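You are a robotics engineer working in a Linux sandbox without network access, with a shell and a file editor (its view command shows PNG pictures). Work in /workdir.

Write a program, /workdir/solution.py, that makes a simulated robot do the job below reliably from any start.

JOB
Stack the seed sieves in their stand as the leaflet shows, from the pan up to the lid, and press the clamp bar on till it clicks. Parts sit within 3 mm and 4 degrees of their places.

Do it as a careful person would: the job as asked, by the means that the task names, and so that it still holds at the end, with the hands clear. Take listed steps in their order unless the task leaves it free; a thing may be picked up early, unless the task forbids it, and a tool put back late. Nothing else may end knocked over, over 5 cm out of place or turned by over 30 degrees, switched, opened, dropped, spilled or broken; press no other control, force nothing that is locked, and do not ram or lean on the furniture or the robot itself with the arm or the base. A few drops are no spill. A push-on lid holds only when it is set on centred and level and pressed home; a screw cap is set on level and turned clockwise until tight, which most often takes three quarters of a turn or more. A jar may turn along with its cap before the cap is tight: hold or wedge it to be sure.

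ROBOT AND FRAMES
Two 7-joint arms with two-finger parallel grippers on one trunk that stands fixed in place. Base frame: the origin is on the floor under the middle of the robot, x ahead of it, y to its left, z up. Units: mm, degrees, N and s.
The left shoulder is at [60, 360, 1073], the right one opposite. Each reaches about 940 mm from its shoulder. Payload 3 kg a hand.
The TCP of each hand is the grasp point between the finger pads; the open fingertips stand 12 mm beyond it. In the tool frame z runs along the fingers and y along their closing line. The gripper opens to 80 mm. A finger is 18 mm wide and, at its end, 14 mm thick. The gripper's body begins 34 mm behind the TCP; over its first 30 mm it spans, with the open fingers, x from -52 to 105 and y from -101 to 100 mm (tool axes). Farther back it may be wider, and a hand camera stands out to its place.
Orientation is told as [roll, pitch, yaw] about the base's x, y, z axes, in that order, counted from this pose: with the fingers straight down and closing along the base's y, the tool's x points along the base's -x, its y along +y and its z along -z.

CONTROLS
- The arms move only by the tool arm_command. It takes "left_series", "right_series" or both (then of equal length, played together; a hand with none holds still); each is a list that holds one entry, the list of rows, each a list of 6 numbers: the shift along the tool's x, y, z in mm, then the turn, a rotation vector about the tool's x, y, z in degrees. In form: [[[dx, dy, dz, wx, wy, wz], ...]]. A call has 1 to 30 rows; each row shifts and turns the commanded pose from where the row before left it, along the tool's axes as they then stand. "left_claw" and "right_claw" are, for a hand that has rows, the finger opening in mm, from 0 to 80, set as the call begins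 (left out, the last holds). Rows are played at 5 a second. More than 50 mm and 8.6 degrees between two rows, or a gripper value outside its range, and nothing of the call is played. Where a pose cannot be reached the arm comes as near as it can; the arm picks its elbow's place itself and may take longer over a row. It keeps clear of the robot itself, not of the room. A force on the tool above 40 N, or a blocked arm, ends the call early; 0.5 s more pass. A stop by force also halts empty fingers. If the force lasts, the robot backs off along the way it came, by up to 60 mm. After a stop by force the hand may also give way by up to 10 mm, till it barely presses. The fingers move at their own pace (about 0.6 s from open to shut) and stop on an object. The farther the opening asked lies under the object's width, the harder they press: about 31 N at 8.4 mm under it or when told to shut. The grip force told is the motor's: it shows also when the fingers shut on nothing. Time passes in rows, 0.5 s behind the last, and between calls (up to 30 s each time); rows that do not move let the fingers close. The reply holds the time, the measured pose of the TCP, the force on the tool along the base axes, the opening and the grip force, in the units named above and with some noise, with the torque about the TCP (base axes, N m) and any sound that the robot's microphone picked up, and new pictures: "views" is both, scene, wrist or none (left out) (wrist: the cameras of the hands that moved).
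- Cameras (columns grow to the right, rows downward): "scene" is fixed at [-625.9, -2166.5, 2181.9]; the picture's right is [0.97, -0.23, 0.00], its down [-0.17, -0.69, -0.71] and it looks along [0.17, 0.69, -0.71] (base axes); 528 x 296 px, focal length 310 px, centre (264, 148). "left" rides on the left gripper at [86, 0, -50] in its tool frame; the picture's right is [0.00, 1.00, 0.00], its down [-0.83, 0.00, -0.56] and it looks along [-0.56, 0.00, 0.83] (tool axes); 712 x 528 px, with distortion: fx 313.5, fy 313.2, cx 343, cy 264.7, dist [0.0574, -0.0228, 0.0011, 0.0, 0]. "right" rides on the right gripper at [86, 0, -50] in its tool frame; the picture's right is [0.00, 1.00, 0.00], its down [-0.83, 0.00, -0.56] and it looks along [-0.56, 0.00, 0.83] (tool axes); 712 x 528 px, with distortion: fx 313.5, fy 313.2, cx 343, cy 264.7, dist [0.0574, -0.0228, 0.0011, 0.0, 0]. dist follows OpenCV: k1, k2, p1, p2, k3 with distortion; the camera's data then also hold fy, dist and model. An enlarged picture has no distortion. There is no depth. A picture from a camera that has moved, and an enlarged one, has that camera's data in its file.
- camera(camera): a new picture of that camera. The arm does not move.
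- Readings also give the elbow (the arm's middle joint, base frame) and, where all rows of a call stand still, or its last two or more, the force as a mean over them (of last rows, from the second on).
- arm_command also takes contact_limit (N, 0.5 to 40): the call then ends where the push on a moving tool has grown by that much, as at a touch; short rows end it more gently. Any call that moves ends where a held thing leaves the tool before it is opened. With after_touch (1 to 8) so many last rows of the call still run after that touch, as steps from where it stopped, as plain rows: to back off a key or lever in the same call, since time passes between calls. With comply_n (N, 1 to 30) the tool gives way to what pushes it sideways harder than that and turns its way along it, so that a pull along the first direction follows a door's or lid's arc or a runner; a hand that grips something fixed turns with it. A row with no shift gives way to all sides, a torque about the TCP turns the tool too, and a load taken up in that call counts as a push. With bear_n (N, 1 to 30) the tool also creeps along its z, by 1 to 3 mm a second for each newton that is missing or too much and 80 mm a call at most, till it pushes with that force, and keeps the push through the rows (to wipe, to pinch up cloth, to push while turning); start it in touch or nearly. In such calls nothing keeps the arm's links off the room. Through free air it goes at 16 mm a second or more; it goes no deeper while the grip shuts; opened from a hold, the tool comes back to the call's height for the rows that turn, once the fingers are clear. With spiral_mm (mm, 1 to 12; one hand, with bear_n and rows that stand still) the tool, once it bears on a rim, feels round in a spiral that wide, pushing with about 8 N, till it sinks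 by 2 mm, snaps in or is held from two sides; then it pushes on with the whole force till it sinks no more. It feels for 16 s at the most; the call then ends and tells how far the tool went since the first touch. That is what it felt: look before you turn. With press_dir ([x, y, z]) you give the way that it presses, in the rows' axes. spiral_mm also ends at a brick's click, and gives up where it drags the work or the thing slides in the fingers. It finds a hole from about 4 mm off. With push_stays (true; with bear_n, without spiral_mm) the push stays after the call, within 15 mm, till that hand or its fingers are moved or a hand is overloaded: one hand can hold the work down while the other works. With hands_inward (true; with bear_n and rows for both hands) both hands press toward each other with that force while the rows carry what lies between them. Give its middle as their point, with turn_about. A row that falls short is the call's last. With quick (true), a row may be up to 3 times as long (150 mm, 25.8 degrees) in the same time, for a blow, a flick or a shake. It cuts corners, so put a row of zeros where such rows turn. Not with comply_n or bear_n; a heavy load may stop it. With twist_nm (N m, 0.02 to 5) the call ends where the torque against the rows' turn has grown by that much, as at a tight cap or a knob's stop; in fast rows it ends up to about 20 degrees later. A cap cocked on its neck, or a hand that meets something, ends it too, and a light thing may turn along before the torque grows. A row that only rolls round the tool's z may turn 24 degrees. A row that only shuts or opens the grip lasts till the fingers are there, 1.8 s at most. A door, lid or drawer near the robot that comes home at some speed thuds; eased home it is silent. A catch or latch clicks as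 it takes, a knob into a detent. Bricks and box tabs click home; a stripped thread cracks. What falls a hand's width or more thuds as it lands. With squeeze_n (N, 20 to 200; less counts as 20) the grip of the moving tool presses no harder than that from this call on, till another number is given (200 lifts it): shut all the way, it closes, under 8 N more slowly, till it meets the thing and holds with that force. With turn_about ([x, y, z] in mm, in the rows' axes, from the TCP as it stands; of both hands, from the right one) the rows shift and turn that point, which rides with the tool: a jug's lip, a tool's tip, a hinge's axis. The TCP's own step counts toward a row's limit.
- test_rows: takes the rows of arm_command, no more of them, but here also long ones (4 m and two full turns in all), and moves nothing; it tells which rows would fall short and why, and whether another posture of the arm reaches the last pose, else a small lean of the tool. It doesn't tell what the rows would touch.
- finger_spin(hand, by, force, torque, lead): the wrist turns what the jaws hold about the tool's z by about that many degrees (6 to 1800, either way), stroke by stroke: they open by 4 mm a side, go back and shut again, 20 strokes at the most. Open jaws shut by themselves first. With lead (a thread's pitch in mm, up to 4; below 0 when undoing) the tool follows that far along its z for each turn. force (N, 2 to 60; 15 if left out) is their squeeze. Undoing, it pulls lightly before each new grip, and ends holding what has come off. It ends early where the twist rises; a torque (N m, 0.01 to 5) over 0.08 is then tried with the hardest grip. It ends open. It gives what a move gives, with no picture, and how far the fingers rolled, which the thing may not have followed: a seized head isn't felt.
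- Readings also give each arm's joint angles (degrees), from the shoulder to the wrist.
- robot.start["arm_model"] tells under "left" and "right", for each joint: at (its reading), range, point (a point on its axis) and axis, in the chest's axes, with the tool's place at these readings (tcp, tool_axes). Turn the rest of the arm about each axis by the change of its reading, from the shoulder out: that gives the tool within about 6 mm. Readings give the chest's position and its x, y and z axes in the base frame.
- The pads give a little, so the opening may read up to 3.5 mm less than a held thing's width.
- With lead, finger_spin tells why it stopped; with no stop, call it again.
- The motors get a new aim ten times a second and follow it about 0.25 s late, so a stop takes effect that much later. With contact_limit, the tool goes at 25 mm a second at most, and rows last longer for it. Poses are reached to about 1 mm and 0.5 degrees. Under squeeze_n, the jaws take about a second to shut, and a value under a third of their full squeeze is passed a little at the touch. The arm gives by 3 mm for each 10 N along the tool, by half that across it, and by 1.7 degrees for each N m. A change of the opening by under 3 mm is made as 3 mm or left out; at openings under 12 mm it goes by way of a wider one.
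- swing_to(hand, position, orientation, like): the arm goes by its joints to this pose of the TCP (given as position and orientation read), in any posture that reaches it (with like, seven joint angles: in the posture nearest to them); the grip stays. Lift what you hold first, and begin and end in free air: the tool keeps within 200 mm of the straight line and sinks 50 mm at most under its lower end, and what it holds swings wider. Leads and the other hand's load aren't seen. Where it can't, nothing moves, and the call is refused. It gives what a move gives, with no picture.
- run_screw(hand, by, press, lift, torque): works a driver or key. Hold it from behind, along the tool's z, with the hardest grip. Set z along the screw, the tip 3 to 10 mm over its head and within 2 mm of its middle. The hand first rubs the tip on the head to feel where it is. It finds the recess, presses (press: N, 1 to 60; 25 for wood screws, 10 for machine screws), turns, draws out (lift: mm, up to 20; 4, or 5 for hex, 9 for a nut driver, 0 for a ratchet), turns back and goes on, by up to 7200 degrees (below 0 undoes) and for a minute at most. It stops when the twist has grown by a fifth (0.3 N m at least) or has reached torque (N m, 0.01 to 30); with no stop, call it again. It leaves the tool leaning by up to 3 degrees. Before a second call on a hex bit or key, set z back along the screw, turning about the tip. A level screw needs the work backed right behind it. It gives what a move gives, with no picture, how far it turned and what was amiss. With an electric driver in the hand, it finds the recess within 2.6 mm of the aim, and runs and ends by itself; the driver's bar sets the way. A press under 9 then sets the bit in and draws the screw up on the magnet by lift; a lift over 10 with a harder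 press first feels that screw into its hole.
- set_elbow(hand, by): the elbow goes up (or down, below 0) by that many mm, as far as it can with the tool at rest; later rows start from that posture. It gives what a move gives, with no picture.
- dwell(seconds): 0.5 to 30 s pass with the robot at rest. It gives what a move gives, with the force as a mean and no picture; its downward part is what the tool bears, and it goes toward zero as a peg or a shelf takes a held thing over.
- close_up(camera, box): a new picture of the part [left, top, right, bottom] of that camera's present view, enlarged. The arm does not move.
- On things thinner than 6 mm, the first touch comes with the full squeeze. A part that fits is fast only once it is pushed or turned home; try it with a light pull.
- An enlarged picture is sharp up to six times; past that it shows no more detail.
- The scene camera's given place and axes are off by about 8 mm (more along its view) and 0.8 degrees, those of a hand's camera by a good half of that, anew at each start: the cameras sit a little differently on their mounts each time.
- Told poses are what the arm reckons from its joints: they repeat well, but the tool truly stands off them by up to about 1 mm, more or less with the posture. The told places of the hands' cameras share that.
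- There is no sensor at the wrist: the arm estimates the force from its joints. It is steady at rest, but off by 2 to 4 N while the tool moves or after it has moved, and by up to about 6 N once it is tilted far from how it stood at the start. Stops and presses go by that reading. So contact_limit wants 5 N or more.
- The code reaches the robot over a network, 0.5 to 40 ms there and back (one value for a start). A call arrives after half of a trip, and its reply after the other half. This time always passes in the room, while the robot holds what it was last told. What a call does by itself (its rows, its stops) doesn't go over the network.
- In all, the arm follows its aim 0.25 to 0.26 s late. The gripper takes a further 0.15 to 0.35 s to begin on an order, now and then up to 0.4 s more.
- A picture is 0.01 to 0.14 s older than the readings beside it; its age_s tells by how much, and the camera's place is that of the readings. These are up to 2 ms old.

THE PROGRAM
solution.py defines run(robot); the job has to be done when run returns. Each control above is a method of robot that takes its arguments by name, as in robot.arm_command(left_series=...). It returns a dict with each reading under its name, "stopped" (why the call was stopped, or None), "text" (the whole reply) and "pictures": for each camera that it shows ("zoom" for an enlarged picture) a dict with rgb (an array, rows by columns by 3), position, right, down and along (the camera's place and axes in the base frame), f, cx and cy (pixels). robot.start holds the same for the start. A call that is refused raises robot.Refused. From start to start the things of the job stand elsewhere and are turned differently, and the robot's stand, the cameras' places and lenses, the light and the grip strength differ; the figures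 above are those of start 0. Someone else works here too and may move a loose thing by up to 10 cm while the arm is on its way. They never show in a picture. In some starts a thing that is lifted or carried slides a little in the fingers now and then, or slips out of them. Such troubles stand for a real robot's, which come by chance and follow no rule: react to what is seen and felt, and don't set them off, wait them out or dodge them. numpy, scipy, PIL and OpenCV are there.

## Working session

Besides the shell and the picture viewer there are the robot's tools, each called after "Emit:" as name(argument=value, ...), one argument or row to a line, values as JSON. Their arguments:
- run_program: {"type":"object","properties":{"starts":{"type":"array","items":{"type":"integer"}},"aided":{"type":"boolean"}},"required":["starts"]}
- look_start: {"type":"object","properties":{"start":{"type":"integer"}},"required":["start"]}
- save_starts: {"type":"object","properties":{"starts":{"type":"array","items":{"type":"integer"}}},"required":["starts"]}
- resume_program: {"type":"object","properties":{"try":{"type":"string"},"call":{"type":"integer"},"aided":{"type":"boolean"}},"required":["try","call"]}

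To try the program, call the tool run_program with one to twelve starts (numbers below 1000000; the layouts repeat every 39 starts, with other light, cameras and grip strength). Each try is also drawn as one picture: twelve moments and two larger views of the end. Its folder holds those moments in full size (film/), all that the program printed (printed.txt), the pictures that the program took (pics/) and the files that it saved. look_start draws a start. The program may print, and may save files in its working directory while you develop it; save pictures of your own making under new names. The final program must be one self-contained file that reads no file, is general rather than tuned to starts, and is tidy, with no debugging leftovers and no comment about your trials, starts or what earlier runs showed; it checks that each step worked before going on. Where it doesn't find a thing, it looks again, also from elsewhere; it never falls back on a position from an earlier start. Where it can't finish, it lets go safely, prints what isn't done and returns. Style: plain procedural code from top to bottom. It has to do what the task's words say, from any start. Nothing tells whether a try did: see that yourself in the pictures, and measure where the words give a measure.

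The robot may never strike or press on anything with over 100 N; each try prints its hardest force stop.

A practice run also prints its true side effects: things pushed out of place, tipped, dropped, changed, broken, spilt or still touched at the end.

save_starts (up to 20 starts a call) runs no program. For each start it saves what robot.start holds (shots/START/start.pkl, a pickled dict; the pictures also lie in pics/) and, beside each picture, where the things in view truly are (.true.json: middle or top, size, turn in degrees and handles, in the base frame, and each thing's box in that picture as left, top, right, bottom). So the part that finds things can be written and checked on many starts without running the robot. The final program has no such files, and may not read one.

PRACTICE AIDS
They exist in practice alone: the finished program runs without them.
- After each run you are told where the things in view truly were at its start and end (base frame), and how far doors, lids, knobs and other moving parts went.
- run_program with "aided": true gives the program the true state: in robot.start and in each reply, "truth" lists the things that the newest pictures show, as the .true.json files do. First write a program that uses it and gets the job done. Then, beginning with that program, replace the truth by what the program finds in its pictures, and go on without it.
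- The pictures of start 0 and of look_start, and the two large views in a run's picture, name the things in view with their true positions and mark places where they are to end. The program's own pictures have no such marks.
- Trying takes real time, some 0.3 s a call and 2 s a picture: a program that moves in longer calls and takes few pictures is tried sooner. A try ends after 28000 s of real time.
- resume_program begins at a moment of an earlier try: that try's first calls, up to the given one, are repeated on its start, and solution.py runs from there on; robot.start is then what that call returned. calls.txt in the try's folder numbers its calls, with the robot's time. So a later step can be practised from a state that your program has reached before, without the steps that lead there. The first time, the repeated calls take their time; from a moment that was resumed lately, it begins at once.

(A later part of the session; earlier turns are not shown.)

View /workdir/view/m.png

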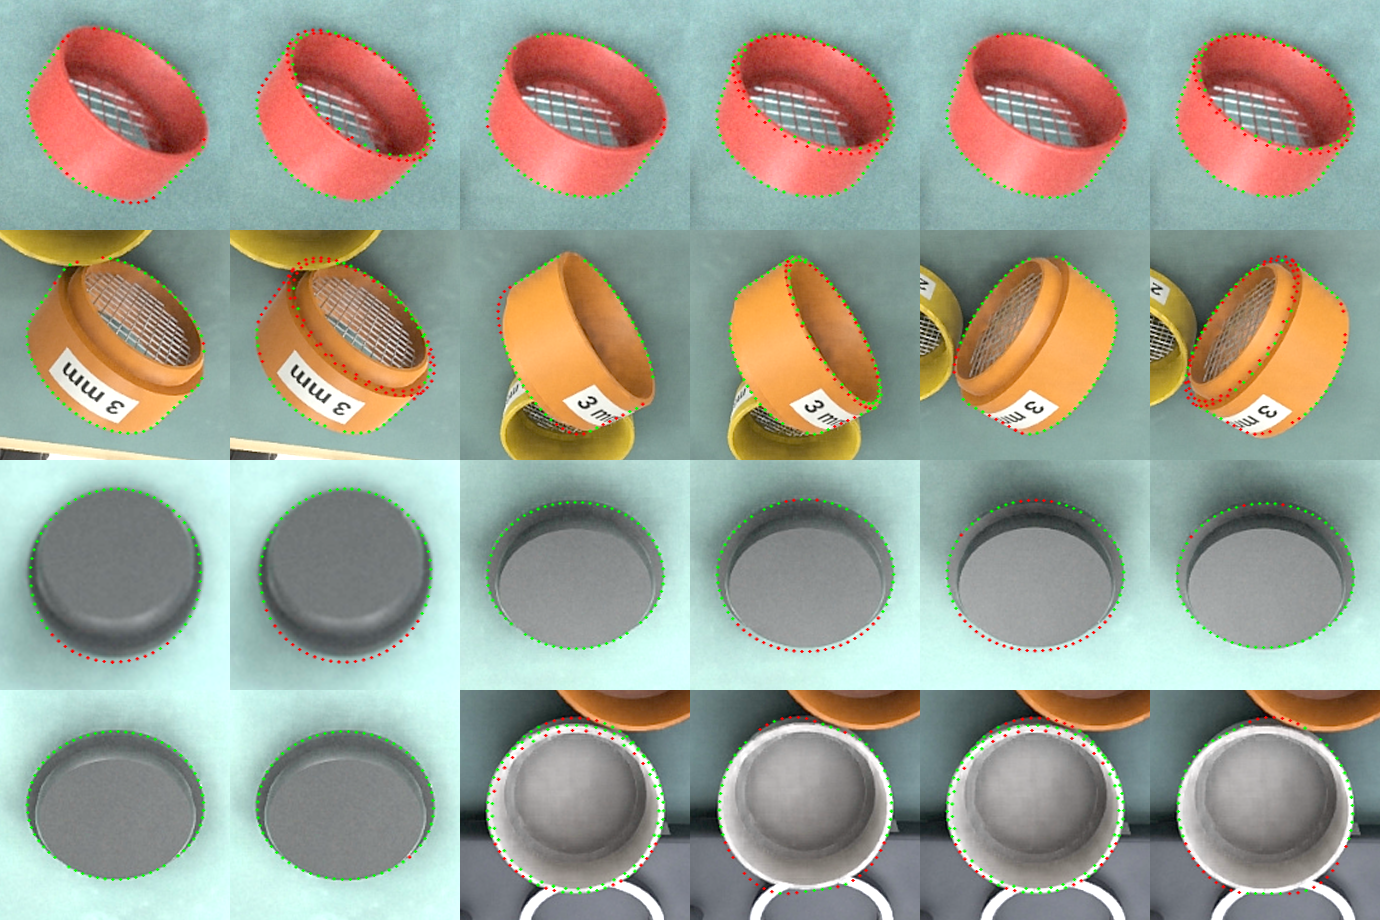

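```bash
cd /workdir; ls; ls dev; wc -l src/*; cat src/a_head.py src/b_vision.py
```

```text
dev
pics
runs
shots
solution.py
src
start0
view
base.py
build.sh
col.py
data.py
debug.py
ed.py
elbows.py
exp_tip.py
handm.py
judge.py
layouts.py
layouts.txt
logm.py
mont.py
reach.py
t1.py
t_bar.py
t_barmap.py
t_bias.py
t_bundle.py
t_cal.py
t_close.py
t_far.py
t_held.py
t_label.py
t_label2.py
t_leaf.py
t_lens.py
t_lid.py
t_map.py
t_pick.py
t_plan.py
t_replay.py
t_search.py
t_show.py
t_slide.py
t_slips.py
t_tip.py
t_yaw.py
  124 src/a_head.py
  136 src/b_vision.py
  216 src/c_fit.py
  298 src/d_plan.py
  460 src/e_act.py
 1234 total
"""Stack the seed sieves in their stand and press the clamp bar on.

Lengths are in mm, angles in degrees. A pose is a position and a matrix whose columns are its axes.
The place of a thing is the middle of its underside, and its yaw.
"""
import heapq
from itertools import product, takewhile

import cv2
import numpy as np
from scipy.ndimage import uniform_filter1d
from scipy.spatial.transform import Rotation

# The parts, in the leaflet's order. The sieves' labels all face one long side of the stand.
SIEVES = ["blue", "green", "yellow", "orange", "red"]
STACK = ["pan"] + SIEVES + ["lid"]
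PARTS = STACK + ["bar"]
HUES = {"blue": 137, "green": -140, "yellow": -81, "orange": -58, "red": -7}
TABLE = 740.0
RADIUS, HEIGHT, SPIGOT, PITCH = 29.0, 27.0, 6.0, 21.0
FOOT_RADIUS, DISC_TOP, KNOB_RADIUS = 24.3, 9.0, 9.5
LABEL_ARC = 52
BAR = (148.0, 22.0, 12.0)
BASE = (160.0, 96.0, 14.0)
POST_OFFSET, POST_HEIGHT = 60.0, 183.0
LEAFLET = (420.0, 193.0, 265.0)

# How each thing is gripped: the TCP's height over its underside, its width there, and the opening to pass it.
GRIPS = {**{name: (24.0, 57.5, 72.0) for name in ["pan"] + SIEVES}, "lid": (25.0, 19.0, 45.0), "bar": (14.0, 21.5, 45.0)}

# The robot. The left hand's pieces are boxes in the tool frame: middle, half size, rounding about z. The right is mirrored.
SIDE = {"left": 1, "right": -1}
UP = np.array([0.0, 0.0, 1.0])
FINGERS_DOWN = np.diag([-1.0, 1.0, -1.0])
HAND = np.array([(0, 0, -73, 8, 91, 39, 12), (0, 0, -100, 0, 20, 12, 32), (-41, 0, -64, 11, 16, 18, 0),
                 (92, 0, -67, 18, 12, 17, 0), (57, 0, -88, 28, 5, 12, 0), (0, 0, -150, 0, 0, 38, 44),
                 (0, 45, -134, 23, 20, 21, 10), (0, 70, -128, 23, 12, 15, 10), (0, -70, -121, 1, 25, 10, 6)], float)
UPPER_ARM, FOREARM, WRIST_BACK, WRIST_OFFSET = 326.5, 392.7, 207.0, 88.0
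UPPER_ARM_KINK, FOREARM_KINK = 14.6, 12.1
SWIVELS, ELBOW_OUT = (0.0, 30.0), 440.0
PITCHES = sorted(np.arange(-30.0, 56.0, 5.0), key=abs)
LEAST_ROOM, AMPLE_ROOM = 4.0, 14.0
TRANSIT, CRUISE, LOOK_HEIGHT = 985.0, 1040.0, 66.0
PARK = np.array([540.0, 350.0, 1300.0])
OUTLOOKS = [((420, 100, 1130), -10, 22), ((600, 170, 1100), -100, 12), ((740, 80, 1090), -190, 22)]
MORE_OUTLOOKS = [((760, 20, 1060), -120, 30), ((520, -60, 1100), -150, 20), ((380, 60, 1100), -60, 25)]

# The map of the table.
CELL = 3.0
GRID = np.stack(np.meshgrid(np.arange(120, 1250, CELL), np.arange(-720, 560, CELL)), -1)


# ---------------------------------------------------------------- geometry

def wrap(angle):
    return (angle + 180.0) % 360.0 - 180.0


def unit(vector):
    return vector / np.linalg.norm(vector)


def heading(angle):
    a = np.radians(angle)
    return np.stack([np.cos(a), np.sin(a), np.zeros_like(a)], -1)


def bearing(vector):
    return np.degrees(np.arctan2(vector[..., 1], vector[..., 0]))


def cross(a, b):
    return np.array([a[1] * b[2] - a[2] * b[1], a[2] * b[0] - a[0] * b[2], a[0] * b[1] - a[1] * b[0]])


def angle_about(axis, start, end):
    return np.degrees(np.arctan2(axis @ cross(start, end), start @ end))


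def turned(vector):
    """The rotation matrix of a rotation vector."""
    return cv2.Rodrigues(np.radians(vector))[0]


def ramp(value, zero, one):
    return np.clip((value - zero) / (one - zero), 0.0, 1.0)


def tool_axes(yaw, pitch=0.0):
    """With no pitch the fingers point down and the camera looks towards yaw."""
    return turned(UP * yaw) @ turned([0.0, pitch, 0.0]) @ FINGERS_DOWN


def level_pitch(up):
    """The hand's pitch at which a direction in the tool frame points up."""
    return np.degrees(np.arctan2(up[0], -up[2]))


def tool_pose(reading, hand):
    axes = Rotation.from_euler("xyz", reading[hand + "_orientation"], degrees=True).as_matrix()
    return np.array(reading[hand + "_position"], float), axes @ FINGERS_DOWN


def hull_points(name, step):
    """Points on the rims of a round part, or the corners of the bar, in its own frame."""
    if name == "bar":
        return np.array(list(product((0.5, -0.5), (0.5, -0.5), (0.0, 1.0)))) * BAR
    rings = [(FOOT_RADIUS, 0.0), (RADIUS, SPIGOT)] + ([(RADIUS, DISC_TOP), (KNOB_RADIUS, HEIGHT)] if name == "lid" else [(RADIUS, HEIGHT)])
    return np.concatenate([heading(np.arange(0.0, 360.0, step)) * radius + UP * z for radius, z in rings])


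def waist(name):
    """The middle of a part's widest portion, in its own frame."""
    return UP * {"lid": SPIGOT, "bar": BAR[2] / 2}.get(name, (SPIGOT + HEIGHT) / 2)


def resting(name, spot, axes):
    """The middle of a part's underside when it touches the table with these axes, its waist over a spot."""
    return np.append((spot - axes @ waist(name))[:2], TABLE - np.min(hull_points(name, 10.0) @ axes[2]))


def finger_boxes(opening):
    return np.array([(0, side * (opening / 2 + out), z, *half, 0) for side in (1, -1)
                     for out, z, half in ((7.25, 1, (9, 7.25, 11)), (13.5, -22, (11, 13.5, 12)))])

# ---------------------------------------------------------------- pictures

def camera_pose(view):
    """Place and axes (right, down, along) of the camera, with the measured error of its mount."""
    picture, mount = view["picture"], view["mount"]
    axes = np.array([picture["right"], picture["down"], picture["along"]]).T
    return picture["position"] + axes @ mount[:3], axes @ turned(mount[3:])


def project(view, points):
    picture = view["picture"]
    eye, axes = camera_pose(view)
    local = (points - eye) @ axes
    depth = np.maximum(local[..., 2], 1e-3)
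    x, y = local[..., 0] / depth, local[..., 1] / depth
    k1, k2, p1, p2, _ = picture["dist"]
    r2 = np.minimum(x * x + y * y, 2.5)
    stretch = 1 + k1 * r2 + k2 * r2 * r2
    u = x * stretch + 2 * p1 * x * y + p2 * (r2 + 2 * x * x)
    v = y * stretch + 2 * p2 * x * y + p1 * (r2 + 2 * y * y)
    return np.stack([picture["cx"] + picture["f"] * u, picture["cy"] + picture["fy"] * v], -1)


def sample(image, pixels):
    pixels = np.clip(pixels, -1e4, 1e4).astype(np.float32)
    return cv2.remap(image, pixels[..., 0], pixels[..., 1], cv2.INTER_LINEAR)


def make_view(reading, hand, mount):
    """A picture with maps that tell how much each pixel looks like the table and like each thing."""
    view = {"picture": reading["pictures"][hand], "hand": hand, "mount": mount}
    light = cv2.GaussianBlur(view["picture"]["rgb"].astype(np.float32), (0, 0), 0.8) + 4
    red, blue = np.log(light[..., 0] / light[..., 1]), np.log(light[..., 2] / light[..., 1])
    teal = (red < -0.15) & (red > -0.8) & (np.abs(blue + 0.05) < 0.25)
    red, blue = [tint - (np.median(tint[teal]) if teal.any() else 0) for tint in (red, blue)]
    table = ramp(np.hypot(red, 0.7 * blue), 0.2, 0.07)
    hue = np.degrees(np.arctan2(blue - 0.04, red - 0.25))
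    colour = np.hypot(blue - 0.04, red - 0.25)
    grey = ramp(red, 0.05, 0.2) * ramp(colour, 0.45, 0.25)
    around = [cv2.blur(cv2.blur(image, (91, 91)), (91, 91)) + 0.02 * image.mean() + 1e-6
              for image in (table * light[..., 1], table)]
    bright = light[..., 1] * around[1] / around[0]

    free = np.ones(table.shape, np.float32)
    position, axes = tool_pose(reading, hand)
    corners = np.array([(x, y, z) for x in (1, -1) for y in (1, -1) for z in (1, -1)])
    for box in finger_boxes(reading[hand + "_gripper_width"]):
        pixels = project(view, position + (box[:3] + corners * (box[3:6] + 4)) @ axes.T)
        cv2.fillConvexPoly(free, cv2.convexHull(pixels.astype(np.int32)), 0)

    view["maps"] = {name: ramp(colour, 0.35, 0.7) * ramp(np.abs(wrap(hue - own)), width, width / 2)
                    for (name, own), width in zip(HUES.items(), (40, 28, 16, 16, 32))}
    view["maps"].update(free=free, rgb=light, table=table, grey=grey, shine=np.log(light.sum(-1)),
                        light=grey * ramp(bright, 0.65, 1.0), dark=grey * ramp(bright, 1.2, 0.8))
    return view


# ---------------------------------------------------------------- finding things on the table

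def table_map(views, channel, height):
    """One map of every view, laid on a level plane, and where each view sees that plane."""
    plane = np.dstack([GRID, np.full(GRID.shape[:2], TABLE + height)])
    pixels = [project(view, plane) for view in views]
    seen = np.array([sample(view["maps"]["free"], at) for view, at in zip(views, pixels)])
    return np.array([sample(view["maps"][channel], at) for view, at in zip(views, pixels)]) * seen, seen


def mean_map(views, channel, height):
    values, seen = table_map(views, channel, height)
    return values.sum(0) / np.maximum(seen.sum(0), 1)


def share(image, mask):
    return cv2.filter2D(image, -1, (mask / mask.sum()).astype(np.float32), borderType=cv2.BORDER_CONSTANT)


def stencil(size, yaw, middle=(0, 0)):
    """For the cells round the middle: how far outside a disc (yaw None) or a rectangle they lie."""
    cells = int((np.hypot(size[0], size[1]) / 2 + 40) / CELL)
    x, y = np.meshgrid(*[np.arange(-cells, cells + 1) * CELL] * 2)
    if yaw is None:
        return np.hypot(x - middle[0], y - middle[1]) - size[0] / 2
    c, s, _ = heading(yaw)
    return np.maximum(np.abs(x * c + y * s) - size[0] / 2, np.abs(y * c - x * s) - size[1] / 2)


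def best_match(scores, yaws):
    which, row, column = np.unravel_index(np.argmax(scores), np.shape(scores))
    place = {"centre": np.append(GRID[row, column], TABLE), "yaw": yaws[which]}
    return place, scores[which][row, column]


def search(views, name):
    """The spot where the thing's colour fills its shape with table all round it, and how well it does."""
    channel = {"pan": "light", "bar": "light", "lid": "dark", "stand": "grey"}.get(name, name)
    height = {"lid": 8, "bar": 12, "stand": 10}.get(name, 18)
    size = {"bar": BAR, "stand": BASE}.get(name, (2 * RADIUS, 2 * RADIUS))
    own, table = mean_map(views, channel, height), mean_map(views, "table", height)
    yaws = np.arange(0.0, 180.0, 5.0) if name in ("bar", "stand") else [None]
    scores = []
    for yaw in yaws:
        out = stencil(size, yaw)
        inside, beside = (out < 0) & (out > (-9 if name in SIEVES else -50)), (out > 8) & (out < 20)
        score = (share(own, inside) - share(own, beside)) * share(table, beside)
        if name == "bar":
            ends = [stencil(size, None, heading(yaw) * x) < 4 - BAR[0] / 2 for x in (POST_OFFSET, -POST_OFFSET)]
            score *= ramp(share(own, ends[0] | ends[1]), 1.6, 0.6)
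        scores.append(score * ramp(share(table, inside), 0.9, 0.0))
    return best_match(scores, yaws)


def bare_table(views):
    """Where some view shows the table's top."""
    return np.array([cv2.blur(layer, (3, 3)) for layer in table_map(views, "table", 0)[0]]).max(0)


def inland(bare):
    """How far each cell lies inside the table's edges."""
    wide = cv2.morphologyEx((bare > 0.6).astype(np.uint8), cv2.MORPH_OPEN, np.ones((15, 15), np.uint8))
    table = cv2.fillConvexPoly(np.zeros_like(wide), cv2.convexHull(cv2.findNonZero(wide)), 1)
    return cv2.distanceTransform(table, cv2.DIST_L2, 5) * CELL


def find_leaflet(views):
    """The leaflet is a large rectangle on the table that no view shows as table."""
    bare = bare_table(views)
    paper = mean_map(views, "grey", 0) * (1 - bare)
    table = (inland(bare) > 0).astype(np.float32)
    yaws = np.arange(0.0, 180.0, 1.5)
    scores = []
    for yaw in yaws:
        out = stencil(LEAFLET, yaw) + CELL
        contrast = share(bare, (out > 0) & (out < 9)) - share(bare, (out < 0) & (out > -9))
        scores.append(share(paper - 2 * bare, out < 0) * ramp(contrast, 0.1, 1.0) * ramp(share(table, out < 0), 0.3, 0.7))
    return best_match(scores, yaws)[0]
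```

```bash
cd /workdir; cat src/c_fit.py src/d_plan.py
```

```text
# ---------------------------------------------------------------- fitting outlines

def arc(channel, radius, z, middle=0.0, half=180.0, sense=1, x=0.0):
    """An edge: its map, its points, and their tangents; the map falls off to the right of the tangent."""
    count = int(half * radius / 150) + 8
    angles = middle + half * np.linspace(-1, 1, count, endpoint=False) + half / count
    return channel, heading(angles) * radius + [x, 0, z], heading(angles + 90) * sense


def sides(channel, size, eye):
    """The edges of a box against what lies behind it; with no eye, those of its top."""
    edges = []
    for quarter in range(4):
        out, along = heading(90.0 * quarter), heading(90.0 * quarter + 90)
        depth, length = size[quarter % 2] / 2, size[1 - quarter % 2] / 2 - 4
        z = 0.0 if eye is not None and eye @ out > depth else size[2]
        steps = np.linspace(-length, length, int(length / 4) + 5)[:, None]
        edges.append((channel, out * depth + along * steps + UP * z, along + 0 * steps))
    return edges


def silhouette(channel, points, eye):
    """The edge of a round body against what lies behind it, leaving out where its hull spans a step."""
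    ahead = unit(points.mean(0) - eye)
    right = unit(cross(ahead, np.eye(3)[np.argmin(np.abs(ahead))]))
    flat = (points - eye) @ np.array([right, cross(ahead, right)]).T / ((points - eye) @ ahead)[:, None]
    first = cv2.convexHull(flat.astype(np.float32), clockwise=True, returnPoints=False).ravel()
    last = np.roll(first, -1)
    radii = np.hypot(points[:, 0], points[:, 1])
    lengths = np.linalg.norm(flat[last] - flat[first], axis=1) * (np.abs(radii[last] - radii[first]) < 0.1)
    marks = np.linspace(0, lengths.sum(), 64, endpoint=False)
    piece = np.searchsorted(np.cumsum(lengths), marks, side="right")
    chords = (points[last] - points[first])[piece]
    beyond = (np.cumsum(lengths)[piece] - marks) / lengths[piece]
    return channel, points[last[piece]] - chords * beyond[:, None], chords / np.linalg.norm(chords, axis=1, keepdims=True)


def outline(name, eye):
    """The edges of a thing in its own frame, as seen from eye."""
    if name == "bar":
        holes = [arc("shine", 4.7, BAR[2], sense=-1, x=x) for x in (POST_OFFSET, -POST_OFFSET)]
        return sides("grey", BAR, eye) + sides("shine", BAR, None) + holes
    if name in ("stand", "base"):
        ring = [arc("shine", 32.5, 20.0), arc("shine", 27.7, 20.0, sense=-1)]
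        return sides("grey", BASE, eye) + (ring if name == "stand" else [])
    toward = bearing(eye)
    half = np.degrees(np.arccos(min(1.0, RADIUS / np.hypot(eye[0], eye[1]))))
    channel = {"pan": "light", "footed pan": "light", "lid": "dark"}.get(name, name)
    if name == "footed pan":
        edges = [arc("shine", 32.5, 0.0, toward, half), arc(channel, RADIUS, HEIGHT, toward + 180, 180 - half)]
    else:
        _, points, tangents = silhouette(channel, hull_points(name, 5.0), eye)
        edges = [(channel, points[k::2], tangents[k::2]) for k in (0, 1)]
    if name == "lid":
        return edges + [arc("shine", RADIUS - 0.3, DISC_TOP - 0.3, toward, half - 20)] * int(0.2 < eye[2] / np.hypot(eye[0], eye[1]) < 1.1)
    if np.linalg.norm(eye) < 200 and eye[2] > HEIGHT + 15:
        edges += [arc("shine", RADIUS, HEIGHT, toward, half), arc("shine", RADIUS - 1.6, HEIGHT, sense=-1)]
    return edges


def find_edges(view, edges, centre, axes, window):
    """For each point of the edges: its pixel, its normal, and how far out and how strong the nearest edge is."""
    steps = np.arange(-window - 1.0, window + 1.1, 0.5)
    found = []
    for channel, points, tangents in edges:
        pixels = project(view, centre + points @ axes.T)
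        along = project(view, centre + (points + 0.1 * tangents) @ axes.T) - pixels
        along /= np.linalg.norm(along, axis=1, keepdims=True) + 1e-9
        normals = along[:, ::-1] * [-1, 1]
        lines = pixels[:, None] + normals[:, None] * steps[:, None]
        profile = sum(sample(view["maps"][channel], lines + along[:, None] * k) for k in (-1.5, 0, 1.5)) / 3
        free = sample(view["maps"]["free"], lines) > 0.99
        drop = np.maximum(profile[:, :-4] - profile[:, 4:], 0) * free[:, :-4] * free[:, 4:]
        offsets = steps[2:-2]
        peak = np.argmax(drop * np.exp(-0.5 * (offsets / window) ** 2), axis=1)
        rgb = sample(view["maps"]["rgb"], lines)
        weight = np.sum((rgb[:, :-4] - rgb[:, 4:]) ** 2, -1) ** 2 * (np.abs(offsets - offsets[peak][:, None]) < 1.6) * (drop > 0)
        strength = ramp(drop[np.arange(len(peak)), peak], *((0.03, 0.12) if channel == "shine" else (0.1, 0.35)))
        found.append((pixels, normals, weight @ offsets / (weight.sum(1) + 1e-9), strength, free[:, len(steps) // 2]))
    return [np.concatenate(column) for column in zip(*found)]


def fit(view, name, centre, axes, slack):
    """Fit a thing's outline to a view, starting at a pose.

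    slack tells how far off the pose may be, along and about the thing's own axes.
    Gives the pose, and the share of the visible outline that lies on an edge.
    """
    eye = (camera_pose(view)[0] - centre) @ axes
    edges = outline(name, eye)
    points = np.concatenate([edge[1] for edge in edges])
    slack = np.append(np.maximum(slack, 1e-3), 0.7)
    change = np.zeros(7)

    def moved(by):
        return centre + axes @ by[:3], axes @ turned(by[3:6])

    window = np.clip(2 * slack[:3].max() * view["picture"]["f"] / np.linalg.norm(eye), 4, 45)
    for _ in range(7):
        pixels, normals, offsets, strength, seen = find_edges(view, edges, *moved(change), round(window))
        slopes = np.ones((len(points), 7))
        for k in range(6):
            middle, frame = moved(change + 0.1 * np.eye(7)[k])
            slopes[:, k] = np.sum((project(view, middle + points @ frame.T) - pixels) * normals, axis=1) / 0.1
        offsets -= change[6]
        step = np.zeros(7)
        for scale in np.geomspace(window, max(window / 4, 1.0), 5):
            weight = strength / (1 + ((offsets - slopes @ step) / scale) ** 2) ** 2 / scale ** 2
            step = np.linalg.solve(slopes.T * weight @ slopes + np.diag(slack ** -2.0),
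                                   slopes.T @ (weight * offsets) - change / slack ** 2)
        change += step
        window = max(window * 0.55, 3)
    parts = np.concatenate([np.full(len(edge[1]), 1 / len(edge[1]) / len(edges)) for edge in edges])
    quality = parts @ (strength * (np.abs(offsets - slopes @ step) < 1.5)) / max(parts @ seen, 0.5)
    return *moved(change), quality


def fit_upright(view, name, place, slack):
    """Fit a thing that stands level."""
    free_yaw = 0 if name in STACK else slack / 2
    centre, axes, quality = fit(view, name, place["centre"], turned(UP * (place["yaw"] or 0)),
                                [slack, slack, min(slack, 4), 0, 0, free_yaw])
    return {"centre": centre, "yaw": bearing(axes[:, 0]) if free_yaw else place["yaw"]}, quality


def fit_any_way(view, name, spot):
    """Fit a part that lies on the table in an unknown attitude, from many beginnings."""
    tilts = {"lid": (20, 140), "bar": (10,)}.get(name, (25, 90))
    starts = [np.eye(3), turned([180.0, 0, 0])] + [turned(tilt * heading(way)) for tilt in tilts for way in np.arange(0.0, 360.0, 30.0)]
    fits = [fit(view, name, resting(name, spot, axes), axes, [8, 8, 8, 12, 12, 0]) for axes in starts]
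    return fits


def blank_out(view, name, centre, axes):
    """Keep later fits from using the pixels that a part covers."""
    if name == "bar":
        rim = np.array([(x, y, 0) for x in (1, -1) for y in (1, -1)]) * (np.array(BAR) / 2 + 1)
        points = [rim, rim + UP * BAR[2]]
    else:
        rim = heading(np.arange(0.0, 360.0, 10.0))
        points = [rim * (RADIUS - 1), rim * (RADIUS + 0.5) + UP * SPIGOT, rim * (RADIUS + 0.5) + UP * (9 if name == "lid" else HEIGHT)]
    pixels = project(view, centre + np.concatenate(points) @ axes.T)
    cv2.fillConvexPoly(view["maps"]["free"], cv2.convexHull(pixels.astype(np.int32)), 0)


def wall_marks(view, name, centre, axes):
    """For each degree round a sieve's wall: above 0 where the view shows label, below 0 where bare wall."""
    out = heading(np.arange(360.0)) @ axes.T
    wall = centre + RADIUS * out[:, None] + np.array([15.0, 17.0, 19.5, 25.5])[:, None] * axes[:, 2]
    ray = camera_pose(view)[0] - wall[:, 1]
    detail = view["picture"]["f"] * np.sum(ray * out, axis=1) / np.sum(ray * ray, axis=1)
    own, grey, free = [sample(view["maps"][channel], project(view, wall)) for channel in (name, "grey", "free")]
    clear = ramp(own[:, 3], 0.1, 0.4) * free.min(1) * ramp(detail, 0.08, 0.2)
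    return clear * detail ** 2 * np.mean((1 - own + grey) / 2 - own, axis=1, where=np.arange(4) < 3)


def label_of(marks):
    """The likeliest direction of the label, and how sharply one of its ends was seen."""
    def spread(width):
        return uniform_filter1d(marks, width, mode="wrap")

    middle = np.argmax(spread(LABEL_ARC + 1) + 0.02 * spread(2 * LABEL_ARC))
    near = spread(9)
    ends = [min(near[(middle + side * (LABEL_ARC // 2 - 6)) % 360], -near[(middle + side * (LABEL_ARC // 2 + 6)) % 360])
            for side in (1, -1)]
    return float(middle), max(ends)


def sight_of(view, place, fitted):
    """What a view tells about a place, in the camera's own frame."""
    eye, axes = camera_pose(view)
    return {"hand": view["hand"], "camera": camera_pose(dict(view, mount=np.zeros(6))), "place": place,
            "ray": (fitted["centre"] - eye) @ axes, "yaw": fitted["yaw"]}


def adjust(mounts, sights):
    """Correct the cameras' mounts and the places that were sighted, so that all sights agree."""
    places = list({id(sight["place"]): sight["place"] for sight in sights}.values())
    column = {id(place): 12 + 2 * k for k, place in enumerate(places)}
    rows, sums = np.zeros((len(sights), 3, 12 + 2 * len(places))), np.zeros((len(sights), 3))
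    for k, sight in enumerate(sights):
        (eye, axes), ray, place = sight["camera"], sight["ray"], sight["place"]
        first, spot, reach = 6 * list(SIDE).index(sight["hand"]), column[id(place)], np.linalg.norm(ray)
        lengthwise = np.outer(ray, ray) / reach ** 2
        trust = (np.eye(3) - lengthwise) / (0.2 + reach / 200) + lengthwise / (0.5 + reach ** 2 / 15000)
        rows[k, :, first:first + 6] = trust @ np.hstack([np.eye(3), np.radians(np.cross(np.eye(3), ray)).T])
        rows[k, :, spot:spot + 2] = -trust @ axes.T[:, :2]
        sums[k] = trust @ ((place["centre"] - eye) @ axes - ray)
    prior = np.diag(np.append([5, 5, 8, 0.5, 0.5, 0.5] * 2, [100] * 2 * len(places)) ** -2.0)
    weight = np.ones(len(sights))
    for _ in range(12):
        values = np.linalg.solve(np.einsum("k,kia,kib->ab", weight, rows, rows) + prior,
                                 np.einsum("k,kia,ki->a", weight, rows, sums))
        weight = 1 / (1 + np.sum((rows @ values - sums) ** 2, axis=1) / 4)
    for k, hand in enumerate(SIDE):
        mounts[hand][:] = values[6 * k:6 * k + 6]
    for place in places:
        place["centre"][:2] += values[column[id(place)]:][:2]


def locate(views, mounts, sights, names, slack):
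    """Find things in a set of views. Gives those that more than one view confirms, and their sights."""
    places, new = {}, []
    for name in names:
        place, score = search(views, name)
        fits = [(view, *fit_upright(view, name, place, slack)) for view in views] if score > 0.1 else []
        own = [sight_of(view, place, fitted) for view, fitted, quality in fits if quality > 0.6]
        if len(own) > 1:
            if place["yaw"] is not None:
                place["yaw"] += np.median([wrap(sight["yaw"] - place["yaw"]) for sight in own])
            places[name] = place
            new += own
    adjust(mounts, sights + new)
    return places, new


# ---------------------------------------------------------------- planning

def shoulder(hand):
    return np.array([60.0, 360.0 * SIDE[hand], 1073.0])


def wrist_turn(hand, position, yaw):
    """How far the last joint stands from the middle of its range."""
    return wrap(yaw - bearing(position - shoulder(hand)) + 45 * SIDE[hand])


def seat_of(job, name):
    """Where the middle of a part's underside belongs."""
    height = 167.0 if name == "bar" else BASE[2] + PITCH * STACK.index(name)
    return job["places"]["stand"]["centre"] + UP * height


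def obstacles(job, but=None):
    """Points on everything that stands on the table or in the stand."""
    def block(size, z, step):
        x, y = np.meshgrid(*[np.linspace(-side / 2, side / 2, int(side / step) + 2) for side in size[:2]])
        return np.column_stack([x.ravel(), y.ravel(), np.full(x.size, z)])

    ring, cloud = heading(np.arange(0.0, 360.0, 15.0)), [np.zeros((1, 3))]
    stacked = {name: {"centre": seat_of(job, name), "yaw": None} for name in job["seated"]}
    for name, place in {**job["places"], **stacked}.items():
        if name == "stand":
            points = [block(BASE, BASE[2], 10)] + [ring[::3] * (6 if z < 170 else 4) + [x, 0, z]
                                                   for x in (POST_OFFSET, -POST_OFFSET) for z in np.arange(POST_HEIGHT, 20, -16)]
        elif name == "leaflet":
            points = [block((LEAFLET[0] + 12, 0), z, 10) + [0, side * (3 + LEAFLET[1] / 2 * (1 - z / LEAFLET[2])), 0]
                      for side in (1, -1) for z in np.linspace(0, LEAFLET[2], 16)]
        elif name == "bar":
            points = [block(BAR, BAR[2], 10)]
        else:
            points = [ring * RADIUS + UP * 9, ring * 10 + UP * HEIGHT] if name == "lid" else [ring * RADIUS + UP * HEIGHT]
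        if name != but:
            cloud.append(place["centre"] + np.concatenate(points) @ turned(UP * (place["yaw"] or 0)).T)
    return np.unique(np.concatenate(cloud), axis=0)


def arm_shape(hand, position, axes, swivel):
    """Knuckle, wrist, elbow, the forearm's direction and the axes of the elbow's and the wrist's hinges.

    The elbow stands up, turned inward by swivel.
    """
    root, along_tool = shoulder(hand), axes[:, 2]
    knuckle = position - WRIST_BACK * along_tool
    forward = unit(knuckle - root)
    for _ in range(5 if swivel or along_tool[2] > -0.999 else 1):
        wrist_hinge = unit(cross(forward, along_tool))
        wrist = knuckle - WRIST_OFFSET * cross(along_tool, wrist_hinge)
        span, along = np.linalg.norm(wrist - root), unit(wrist - root)
        elbow_hinge = turned(SIDE[hand] * swivel * along) @ unit(cross(UP, along))
        bend = np.degrees(np.arccos(min(1.0, (FOREARM ** 2 + span ** 2 - UPPER_ARM ** 2) / (2 * FOREARM * span))))
        forward = turned((bend + FOREARM_KINK) * elbow_hinge) @ along
    return knuckle, wrist, wrist - FOREARM * turned(bend * elbow_hinge) @ along, forward, elbow_hinge, wrist_hinge


def posture(hand, position, axes, swivel):
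    """The seven joint angles for a pose."""
    _, wrist, elbow, forward, elbow_hinge, wrist_hinge = arm_shape(hand, position, axes, swivel)
    side, upper = SIDE[hand], turned(-UPPER_ARM_KINK * elbow_hinge) @ unit(elbow - shoulder(hand))
    ahead = unit(upper * [1, 1, 0]) * np.sign(upper[:2] @ (wrist - shoulder(hand))[:2])
    shoulder_hinge = cross(UP, ahead)
    return [-side * bearing(ahead), angle_about(shoulder_hinge, UP, upper), side * angle_about(upper, elbow_hinge, shoulder_hinge),
            angle_about(elbow_hinge, upper, forward), side * angle_about(forward, wrist_hinge, elbow_hinge),
            angle_about(wrist_hinge, forward, axes[:, 2]), wrap(side * angle_about(axes[:, 2], axes[:, 1], wrist_hinge) + 45) - 45]


def arm_room(hand, position, axes, swivel, cloud):
    """The clearance of wrist, forearm and elbow, taken as rods. Nearness to the arm's limits counts likewise."""
    knuckle, wrist, elbow, forward, elbow_hinge, wrist_hinge = arm_shape(hand, position, axes, swivel)
    spans = [np.linalg.norm(wrist + UP * lift - shoulder(hand)) for lift in (0.0, TRANSIT - position[2])]
    high_elbow = arm_shape(hand, np.append(position[:2], CRUISE), axes, swivel)[2] if spans[0] < 450 else elbow
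    spare = min(ELBOW_OUT - abs(high_elbow[1]), UPPER_ARM + FOREARM - max(spans), spans[0] - 270, 150 - abs(angle_about(forward, wrist_hinge, elbow_hinge)),
                152 - abs(wrap(SIDE[hand] * angle_about(axes[:, 2], axes[:, 1], wrist_hinge) + 45)))
    if spare < 0:
        return spare - 100
    inward = -SIDE[hand] * wrist_hinge
    rods = [(knuckle, wrist, 51), (wrist - 10 * inward, wrist + 80 * inward, 50), (wrist, wrist - 384 * forward, 54),
            (wrist + 80 * inward, wrist + 20 * inward - 220 * forward, 48), (elbow - 50 * elbow_hinge, elbow + 50 * elbow_hinge, 56)]
    least, tall = LEAST_ROOM + spare, cloud[cloud[:, 2] > wrist[2] - 130]
    for start, end, radius in rods:
        line = end - start
        nearest = start + np.clip((tall - start) @ line / (line @ line), 0, 1)[:, None] * line
        least = min(least, np.min(np.linalg.norm(tall - nearest, axis=1), initial=min(start[2], end[2]) - TABLE) - radius)
    return least


def room(hand, position, yaw, pitch, opening, cloud):
    """The clearance of hand and arm in a stance, up to what is ample; far below 0 if the arm cannot take it."""
    axes, boxes = tool_axes(yaw, pitch), np.vstack([HAND, finger_boxes(opening)])
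    local = (cloud - position) @ axes * [1, SIDE[hand], 1]
    local = local[np.all(np.abs(local - [29, 0, -88]) < np.array([81, 103, 100]) + AMPLE_ROOM, axis=1)]
    out = np.abs(local[:, None] - boxes[:, :3]) - boxes[:, 3:6]
    flat = np.linalg.norm(np.maximum(out[..., :2], 0), axis=-1) + np.minimum(out[..., :2].max(-1), 0) - boxes[:, 6]
    gaps = np.hypot(np.maximum(flat, 0), np.maximum(out[..., 2], 0)) + np.minimum(np.maximum(flat, out[..., 2]), 0)
    lowest = position[2] + HAND[:, :3] @ axes[2] - HAND[:, 3:6] @ np.abs(axes[2]) - HAND[:, 6] * abs(axes[2, 0])
    least = min(np.min(gaps, initial=AMPLE_ROOM), lowest.min() - TABLE)
    arm = -100.0
    for swivel in SWIVELS if least > -LEAST_ROOM else ():
        arm = max(arm, arm_room(hand, position, axes, swivel, cloud))
        if arm >= least or 500 < np.linalg.norm(position - shoulder(hand)) < 880:
            break
    return min(least, arm)


def grip_point(name, centre, yaw, pitch):
    """A leaning hand grips a little higher and, to reach farther, short of a round part's middle."""
    short = 0.0 if name in ("lid", "bar") else np.clip(pitch / 2.5, -14, 14)
    return centre + UP * (GRIPS[name][0] + min(abs(pitch), 35) / 10) + heading(yaw) * short


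def grip_room(name, hand, centre, yaw, pitch, cloud):
    return room(hand, grip_point(name, centre, yaw, pitch), yaw, pitch, GRIPS[name][2], cloud)


def ways_in(job, name):
    """The most upright ways for a hand to bring a part to its seat: (room, hand, yaw, pitch).

    A sieve is held so that the hand's camera sees its label.
    """
    stand = job["places"]["stand"]
    yaws = stand["yaw"] + np.arange(0.0, 360.0, 180.0 if name == "bar" else 3.0)
    if name in SIEVES:
        yaws = yaws[np.abs(wrap(yaws + 180 - stand["yaw"] - job["front"])) < 62]
    cloud = obstacles(job, but=name)
    for pitch in (0.0, 10.0, 20.0, 30.0):
        ways = [(grip_room(name, hand, seat_of(job, name), yaw, pitch, cloud), hand, yaw, pitch)
                for hand in SIDE for yaw in yaws]
        ways = [way for way in ways if way[0] >= LEAST_ROOM]
        if ways:
            return ways
    return []


def direct_plan(job, name, place, ways, cloud, least):
    """The roomiest way to take a part from a place straight to its seat, or None."""
    plans = []
    for hand, pitch in {(way[1], way[3]) for way in ways}:
        own = sorted((way for way in ways if way[1] == hand), reverse=True)
        if name in SIEVES:
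            turn = place["label"] - job["places"]["stand"]["yaw"] - job["front"]
            pairs = [(way, way[2] + turn) for way in own]
        else:
            yaws = place["yaw"] + np.array([0.0, 180.0]) if name == "bar" else np.arange(0.0, 360.0, 10.0)
            pairs = [(min(own, key=lambda way: abs(wrap(way[2] - yaw)) / 90 - way[0]), yaw) for yaw in yaws]
        for way, yaw in pairs:
            free = grip_room(name, hand, place["centre"], yaw, pitch, cloud)
            merit = min(free, way[0]) + (free + way[0]) / 10 + (hand == job["hand"]) - abs(wrap(way[2] - yaw)) / 400
            if free >= least:
                plans.append({"merit": merit, "hand": hand, "yaw": yaw, "pitch": pitch,
                              "point": grip_point(name, place["centre"], yaw, pitch), "put": way[2]})
    return max(plans, key=lambda plan: plan["merit"], default=None)


def open_spots(job, name, cloud):
    """Spots of bare table with room for a part, the most open first."""
    free = cv2.distanceTransform((job["bare"] > 0.6).astype(np.uint8), cv2.DIST_L2, 5)[::10, ::10].ravel() * CELL
    spots = np.column_stack([GRID[::10, ::10].reshape(-1, 2), np.full(len(free), TABLE)])
    spots, free = spots[free > 40], free[free > 40]
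    gap = np.array([np.hypot(*(cloud - spot)[:, :2].T).min() for spot in spots])
    reach = np.max([np.hypot(*(spots - shoulder(hand))[:, :2].T) for hand in SIDE], axis=0)
    order = np.argsort(np.maximum(reach, 700) / 5 - np.minimum(gap, 120) - np.minimum(free, 60))
    return [spots[k] for k in order if min(gap[k], free[k] + 10) > (90 if name == "bar" else 50)]


def moved_place(place, centre, turn):
    moved = {"centre": centre.copy(), "yaw": None if place["yaw"] is None else place["yaw"] + turn}
    if "label" in place:
        moved.update(label=place["label"] + turn, marks=np.roll(place["marks"], round(turn)) / 4)
    return moved


def takes(job, name, place, cloud, least, pitches=PITCHES):
    """All grips on a part, the upright ones first: (merit, hand, yaw, pitch, centre). The bar may be taken off its middle."""
    yaws, centres = np.arange(0.0, 360.0, 4.0), [place["centre"]]
    if name == "bar":
        yaws = place["yaw"] + np.array([0.0, 180.0])
        centres += [place["centre"] + heading(place["yaw"]) * x for x in (20, -20, 40, -40, 60, -60)]
    for pitch, hand, yaw, centre in product(pitches, SIDE, yaws, centres):
        free = grip_room(name, hand, centre, yaw, pitch, cloud)
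        if free >= least:
            yield (free - max(pitch, -2 * pitch) / 6 - np.linalg.norm(centre - place["centre"]) / 20 + (hand == job["hand"]) / 2
                   + heading(yaw) @ unit(shoulder(hand) - centre) / 4, hand, yaw, pitch, centre)


def hemmed_in(job, name):
    """Whether a part can be taken now, but no longer when those before it are on the stack."""
    then = dict(job, seated=PARTS[:PARTS.index(name)])
    later, now = [any(takes(job, name, job["places"][name], obstacles(state, but=name), 1.0)) for state in (then, job)]
    return now and not later


def staging_plan(job, name, place, ways, cloud, least):
    """A way to move a part to an open spot from which it can go straight to its seat, or None."""
    found = max(takes(job, name, place, cloud, least), key=lambda take: take[0], default=None)
    if found is None:
        return None
    _, hand, take, pitch, centre = found
    plans, ways = [], sorted(ways, reverse=True)[:12]
    for spot in open_spots(job, name, cloud)[:150]:
        for turn in np.arange(-160.0, 161.0, 20.0) if abs(pitch) < 12 else np.arange(-40.0, 41.0, 20.0):
            free = grip_room(name, hand, spot + turned(UP * turn) @ (centre - place["centre"]), take + turn, pitch, cloud)
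            after = free > 9 and direct_plan(job, name, moved_place(place, spot, turn), ways, cloud, 9)
            if after:
                plans.append({"merit": after["merit"] + free / 3 - abs(turn) / 100 - len(plans) / 20, "hand": hand, "yaw": take,
                              "pitch": pitch, "point": grip_point(name, centre, take, pitch), "put": take + turn, "spot": spot})
        if len(plans) > 12:
            break
    return max(plans, key=lambda plan: plan["merit"], default=None)


def righting_plan(job, name, place, cloud, least):
    """A way to take a part that is not level by its waist, turn it towards upright and lay it on an open spot, or None."""
    middle, opening, grips = place["centre"] + place["axes"] @ waist(name), GRIPS["pan"][2], []
    for hand, yaw, pitch in product(SIDE, np.arange(0.0, 360.0, 4.0), PITCHES):
        tool = tool_axes(yaw, pitch)
        own = tool.T @ place["axes"]
        point = np.maximum(middle - 5 * tool[:, 2], [-np.inf, -np.inf, TABLE + (15 if name == "bar" else 23)])
        askew = abs(own[1, 0 if name == "bar" else 2])
        if askew < 0.1 and (free := room(hand, point, yaw, pitch, opening, cloud)) >= least:
            lean = np.clip(level_pitch(own[:, 2]), min(PITCHES), max(PITCHES))
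            merit = free - abs(level_pitch(own[:, 2]) - lean) / 3 - (abs(pitch) + abs(lean)) / 8 - 50 * askew
            grips.append((merit, hand, yaw, pitch, point, lean))
    spots = open_spots(job, name, cloud)[:40]
    for _, hand, yaw, pitch, point, lean in sorted(grips, key=lambda grip: -grip[0])[:20]:
        for spot, turn in product(spots, (0, 30, -30, 60, -60, 90, -90, 135, -135, 180)):
            carried = tool_axes(yaw + turn, lean) @ tool_axes(yaw, pitch).T
            rest = resting(name, spot, carried @ place["axes"]) + carried @ (point - place["centre"])
            if room(hand, rest + UP * 2, yaw + turn, lean, opening, cloud) > LEAST_ROOM and rest[2] > TABLE + 14:
                return {"hand": hand, "yaw": yaw, "pitch": pitch, "point": point, "rest": (rest, yaw + turn, lean)}
    return None


def push_point(face, way, yaw, pitch):
    """Where the TCP stands when the shut fingertips, just above the table, touch the middle of a face."""
    corners = np.array([(x, y, 12) for x in (9, -9) for y in (14, -14)]) @ tool_axes(yaw, pitch).T
    leading = np.average(corners, axis=0, weights=np.exp(2 * corners @ way))
    return face - leading * [1, 1, 0] + UP * (3.5 - corners[:, 2].min())


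def shove_plan(job, place, cloud, least):
    """The first push on the shortest way to slide the bar to where a hand can take it, or None."""
    from_edge, low = inland(job["bare"]), cloud[cloud[:, 2] < TABLE + 30]
    steps = 10 * heading(place["yaw"] + np.arange(0.0, 360.0, 90.0))
    yaws = place["yaw"] + np.arange(0.0, 360.0, 15.0 if least > LEAST_ROOM else 5.0)
    pushers = [[{"hand": hand, "yaw": yaw, "pitch": pitch,
                 "point": push_point(steps[k - 1] * aside / 10 - step * BAR[k % 2] / 20, step / 10, yaw, pitch)}
                for aside, pitch, hand, yaw in product((0.0, 6.0, -6.0), (0.0, 12.0, 24.0), SIDE, yaws)]
               for k, step in enumerate(steps)]

    def leeway(centre):
        out = np.abs((low - centre) @ turned(UP * place["yaw"]))[:, :2] - np.array(BAR[:2]) / 2
        column, row = ((centre[:2] - GRID[0, 0]) / CELL).astype(int)
        return min(out.max(1).min(), from_edge[row, column] - 35)

    def push_room(pusher, centre):
        return room(pusher["hand"], centre + pusher["point"], pusher["yaw"], pusher["pitch"], 0.0, cloud)

    queue, seen = [(0, [])], set()
    while queue and queue[0][0] < 50:
        cost, path = heapq.heappop(queue)
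        centre = place["centre"] + steps[path].sum(0)
        if tuple(centre.round()) in seen or leeway(centre) < min(5, leeway(place["centre"])):
            continue
        if path and not any(min(push_room(pusher, centre), push_room(pusher, centre - 2 * steps[path[-1]])) >= least
                            for pusher in pushers[path[-1]]):
            continue
        seen.add(tuple(centre.round()))
        if path and any(takes(job, "bar", dict(place, centre=centre), cloud, 3 * LEAST_ROOM, (0.0, 20.0, 35.0))):
            break
        for k in range(4):
            heapq.heappush(queue, (cost + 1 + 6 * (path[-1:] != [k]), path + [k]))
    else:
        return None
    step, count = steps[path[0]], min(10, len(list(takewhile(lambda k: k == path[0], path))))
    kept = np.minimum.accumulate([[push_room(pusher, place["centre"] + step * k) for pusher in pushers[path[0]]]
                                  for k in range(-1, count + 1)])
    kept = kept[kept.max(1) >= least]
    pusher = pushers[path[0]][np.argmax(kept[-1])]
    touch = place["centre"] + pusher["point"]
    return dict(pusher, point=touch - 0.8 * step, end=touch + step * (len(kept) - 2))


def plan_for(job, name):
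    """The next move for a part, with a wide margin if there is a way, else with a narrow one."""
    place, ways, cloud = job["places"][name], ways_in(job, name), obstacles(job, but=name)
    for least in (2 * LEAST_ROOM, LEAST_ROOM, 1.0, -2.0) if ways else ():
        plan = (name == PARTS[len(job["seated"])] and direct_plan(job, name, place, ways, cloud, least)
                or staging_plan(job, name, place, ways, cloud, least)
                or name == "bar" and shove_plan(job, place, cloud, least))
        if plan:
            return plan
    return None
```

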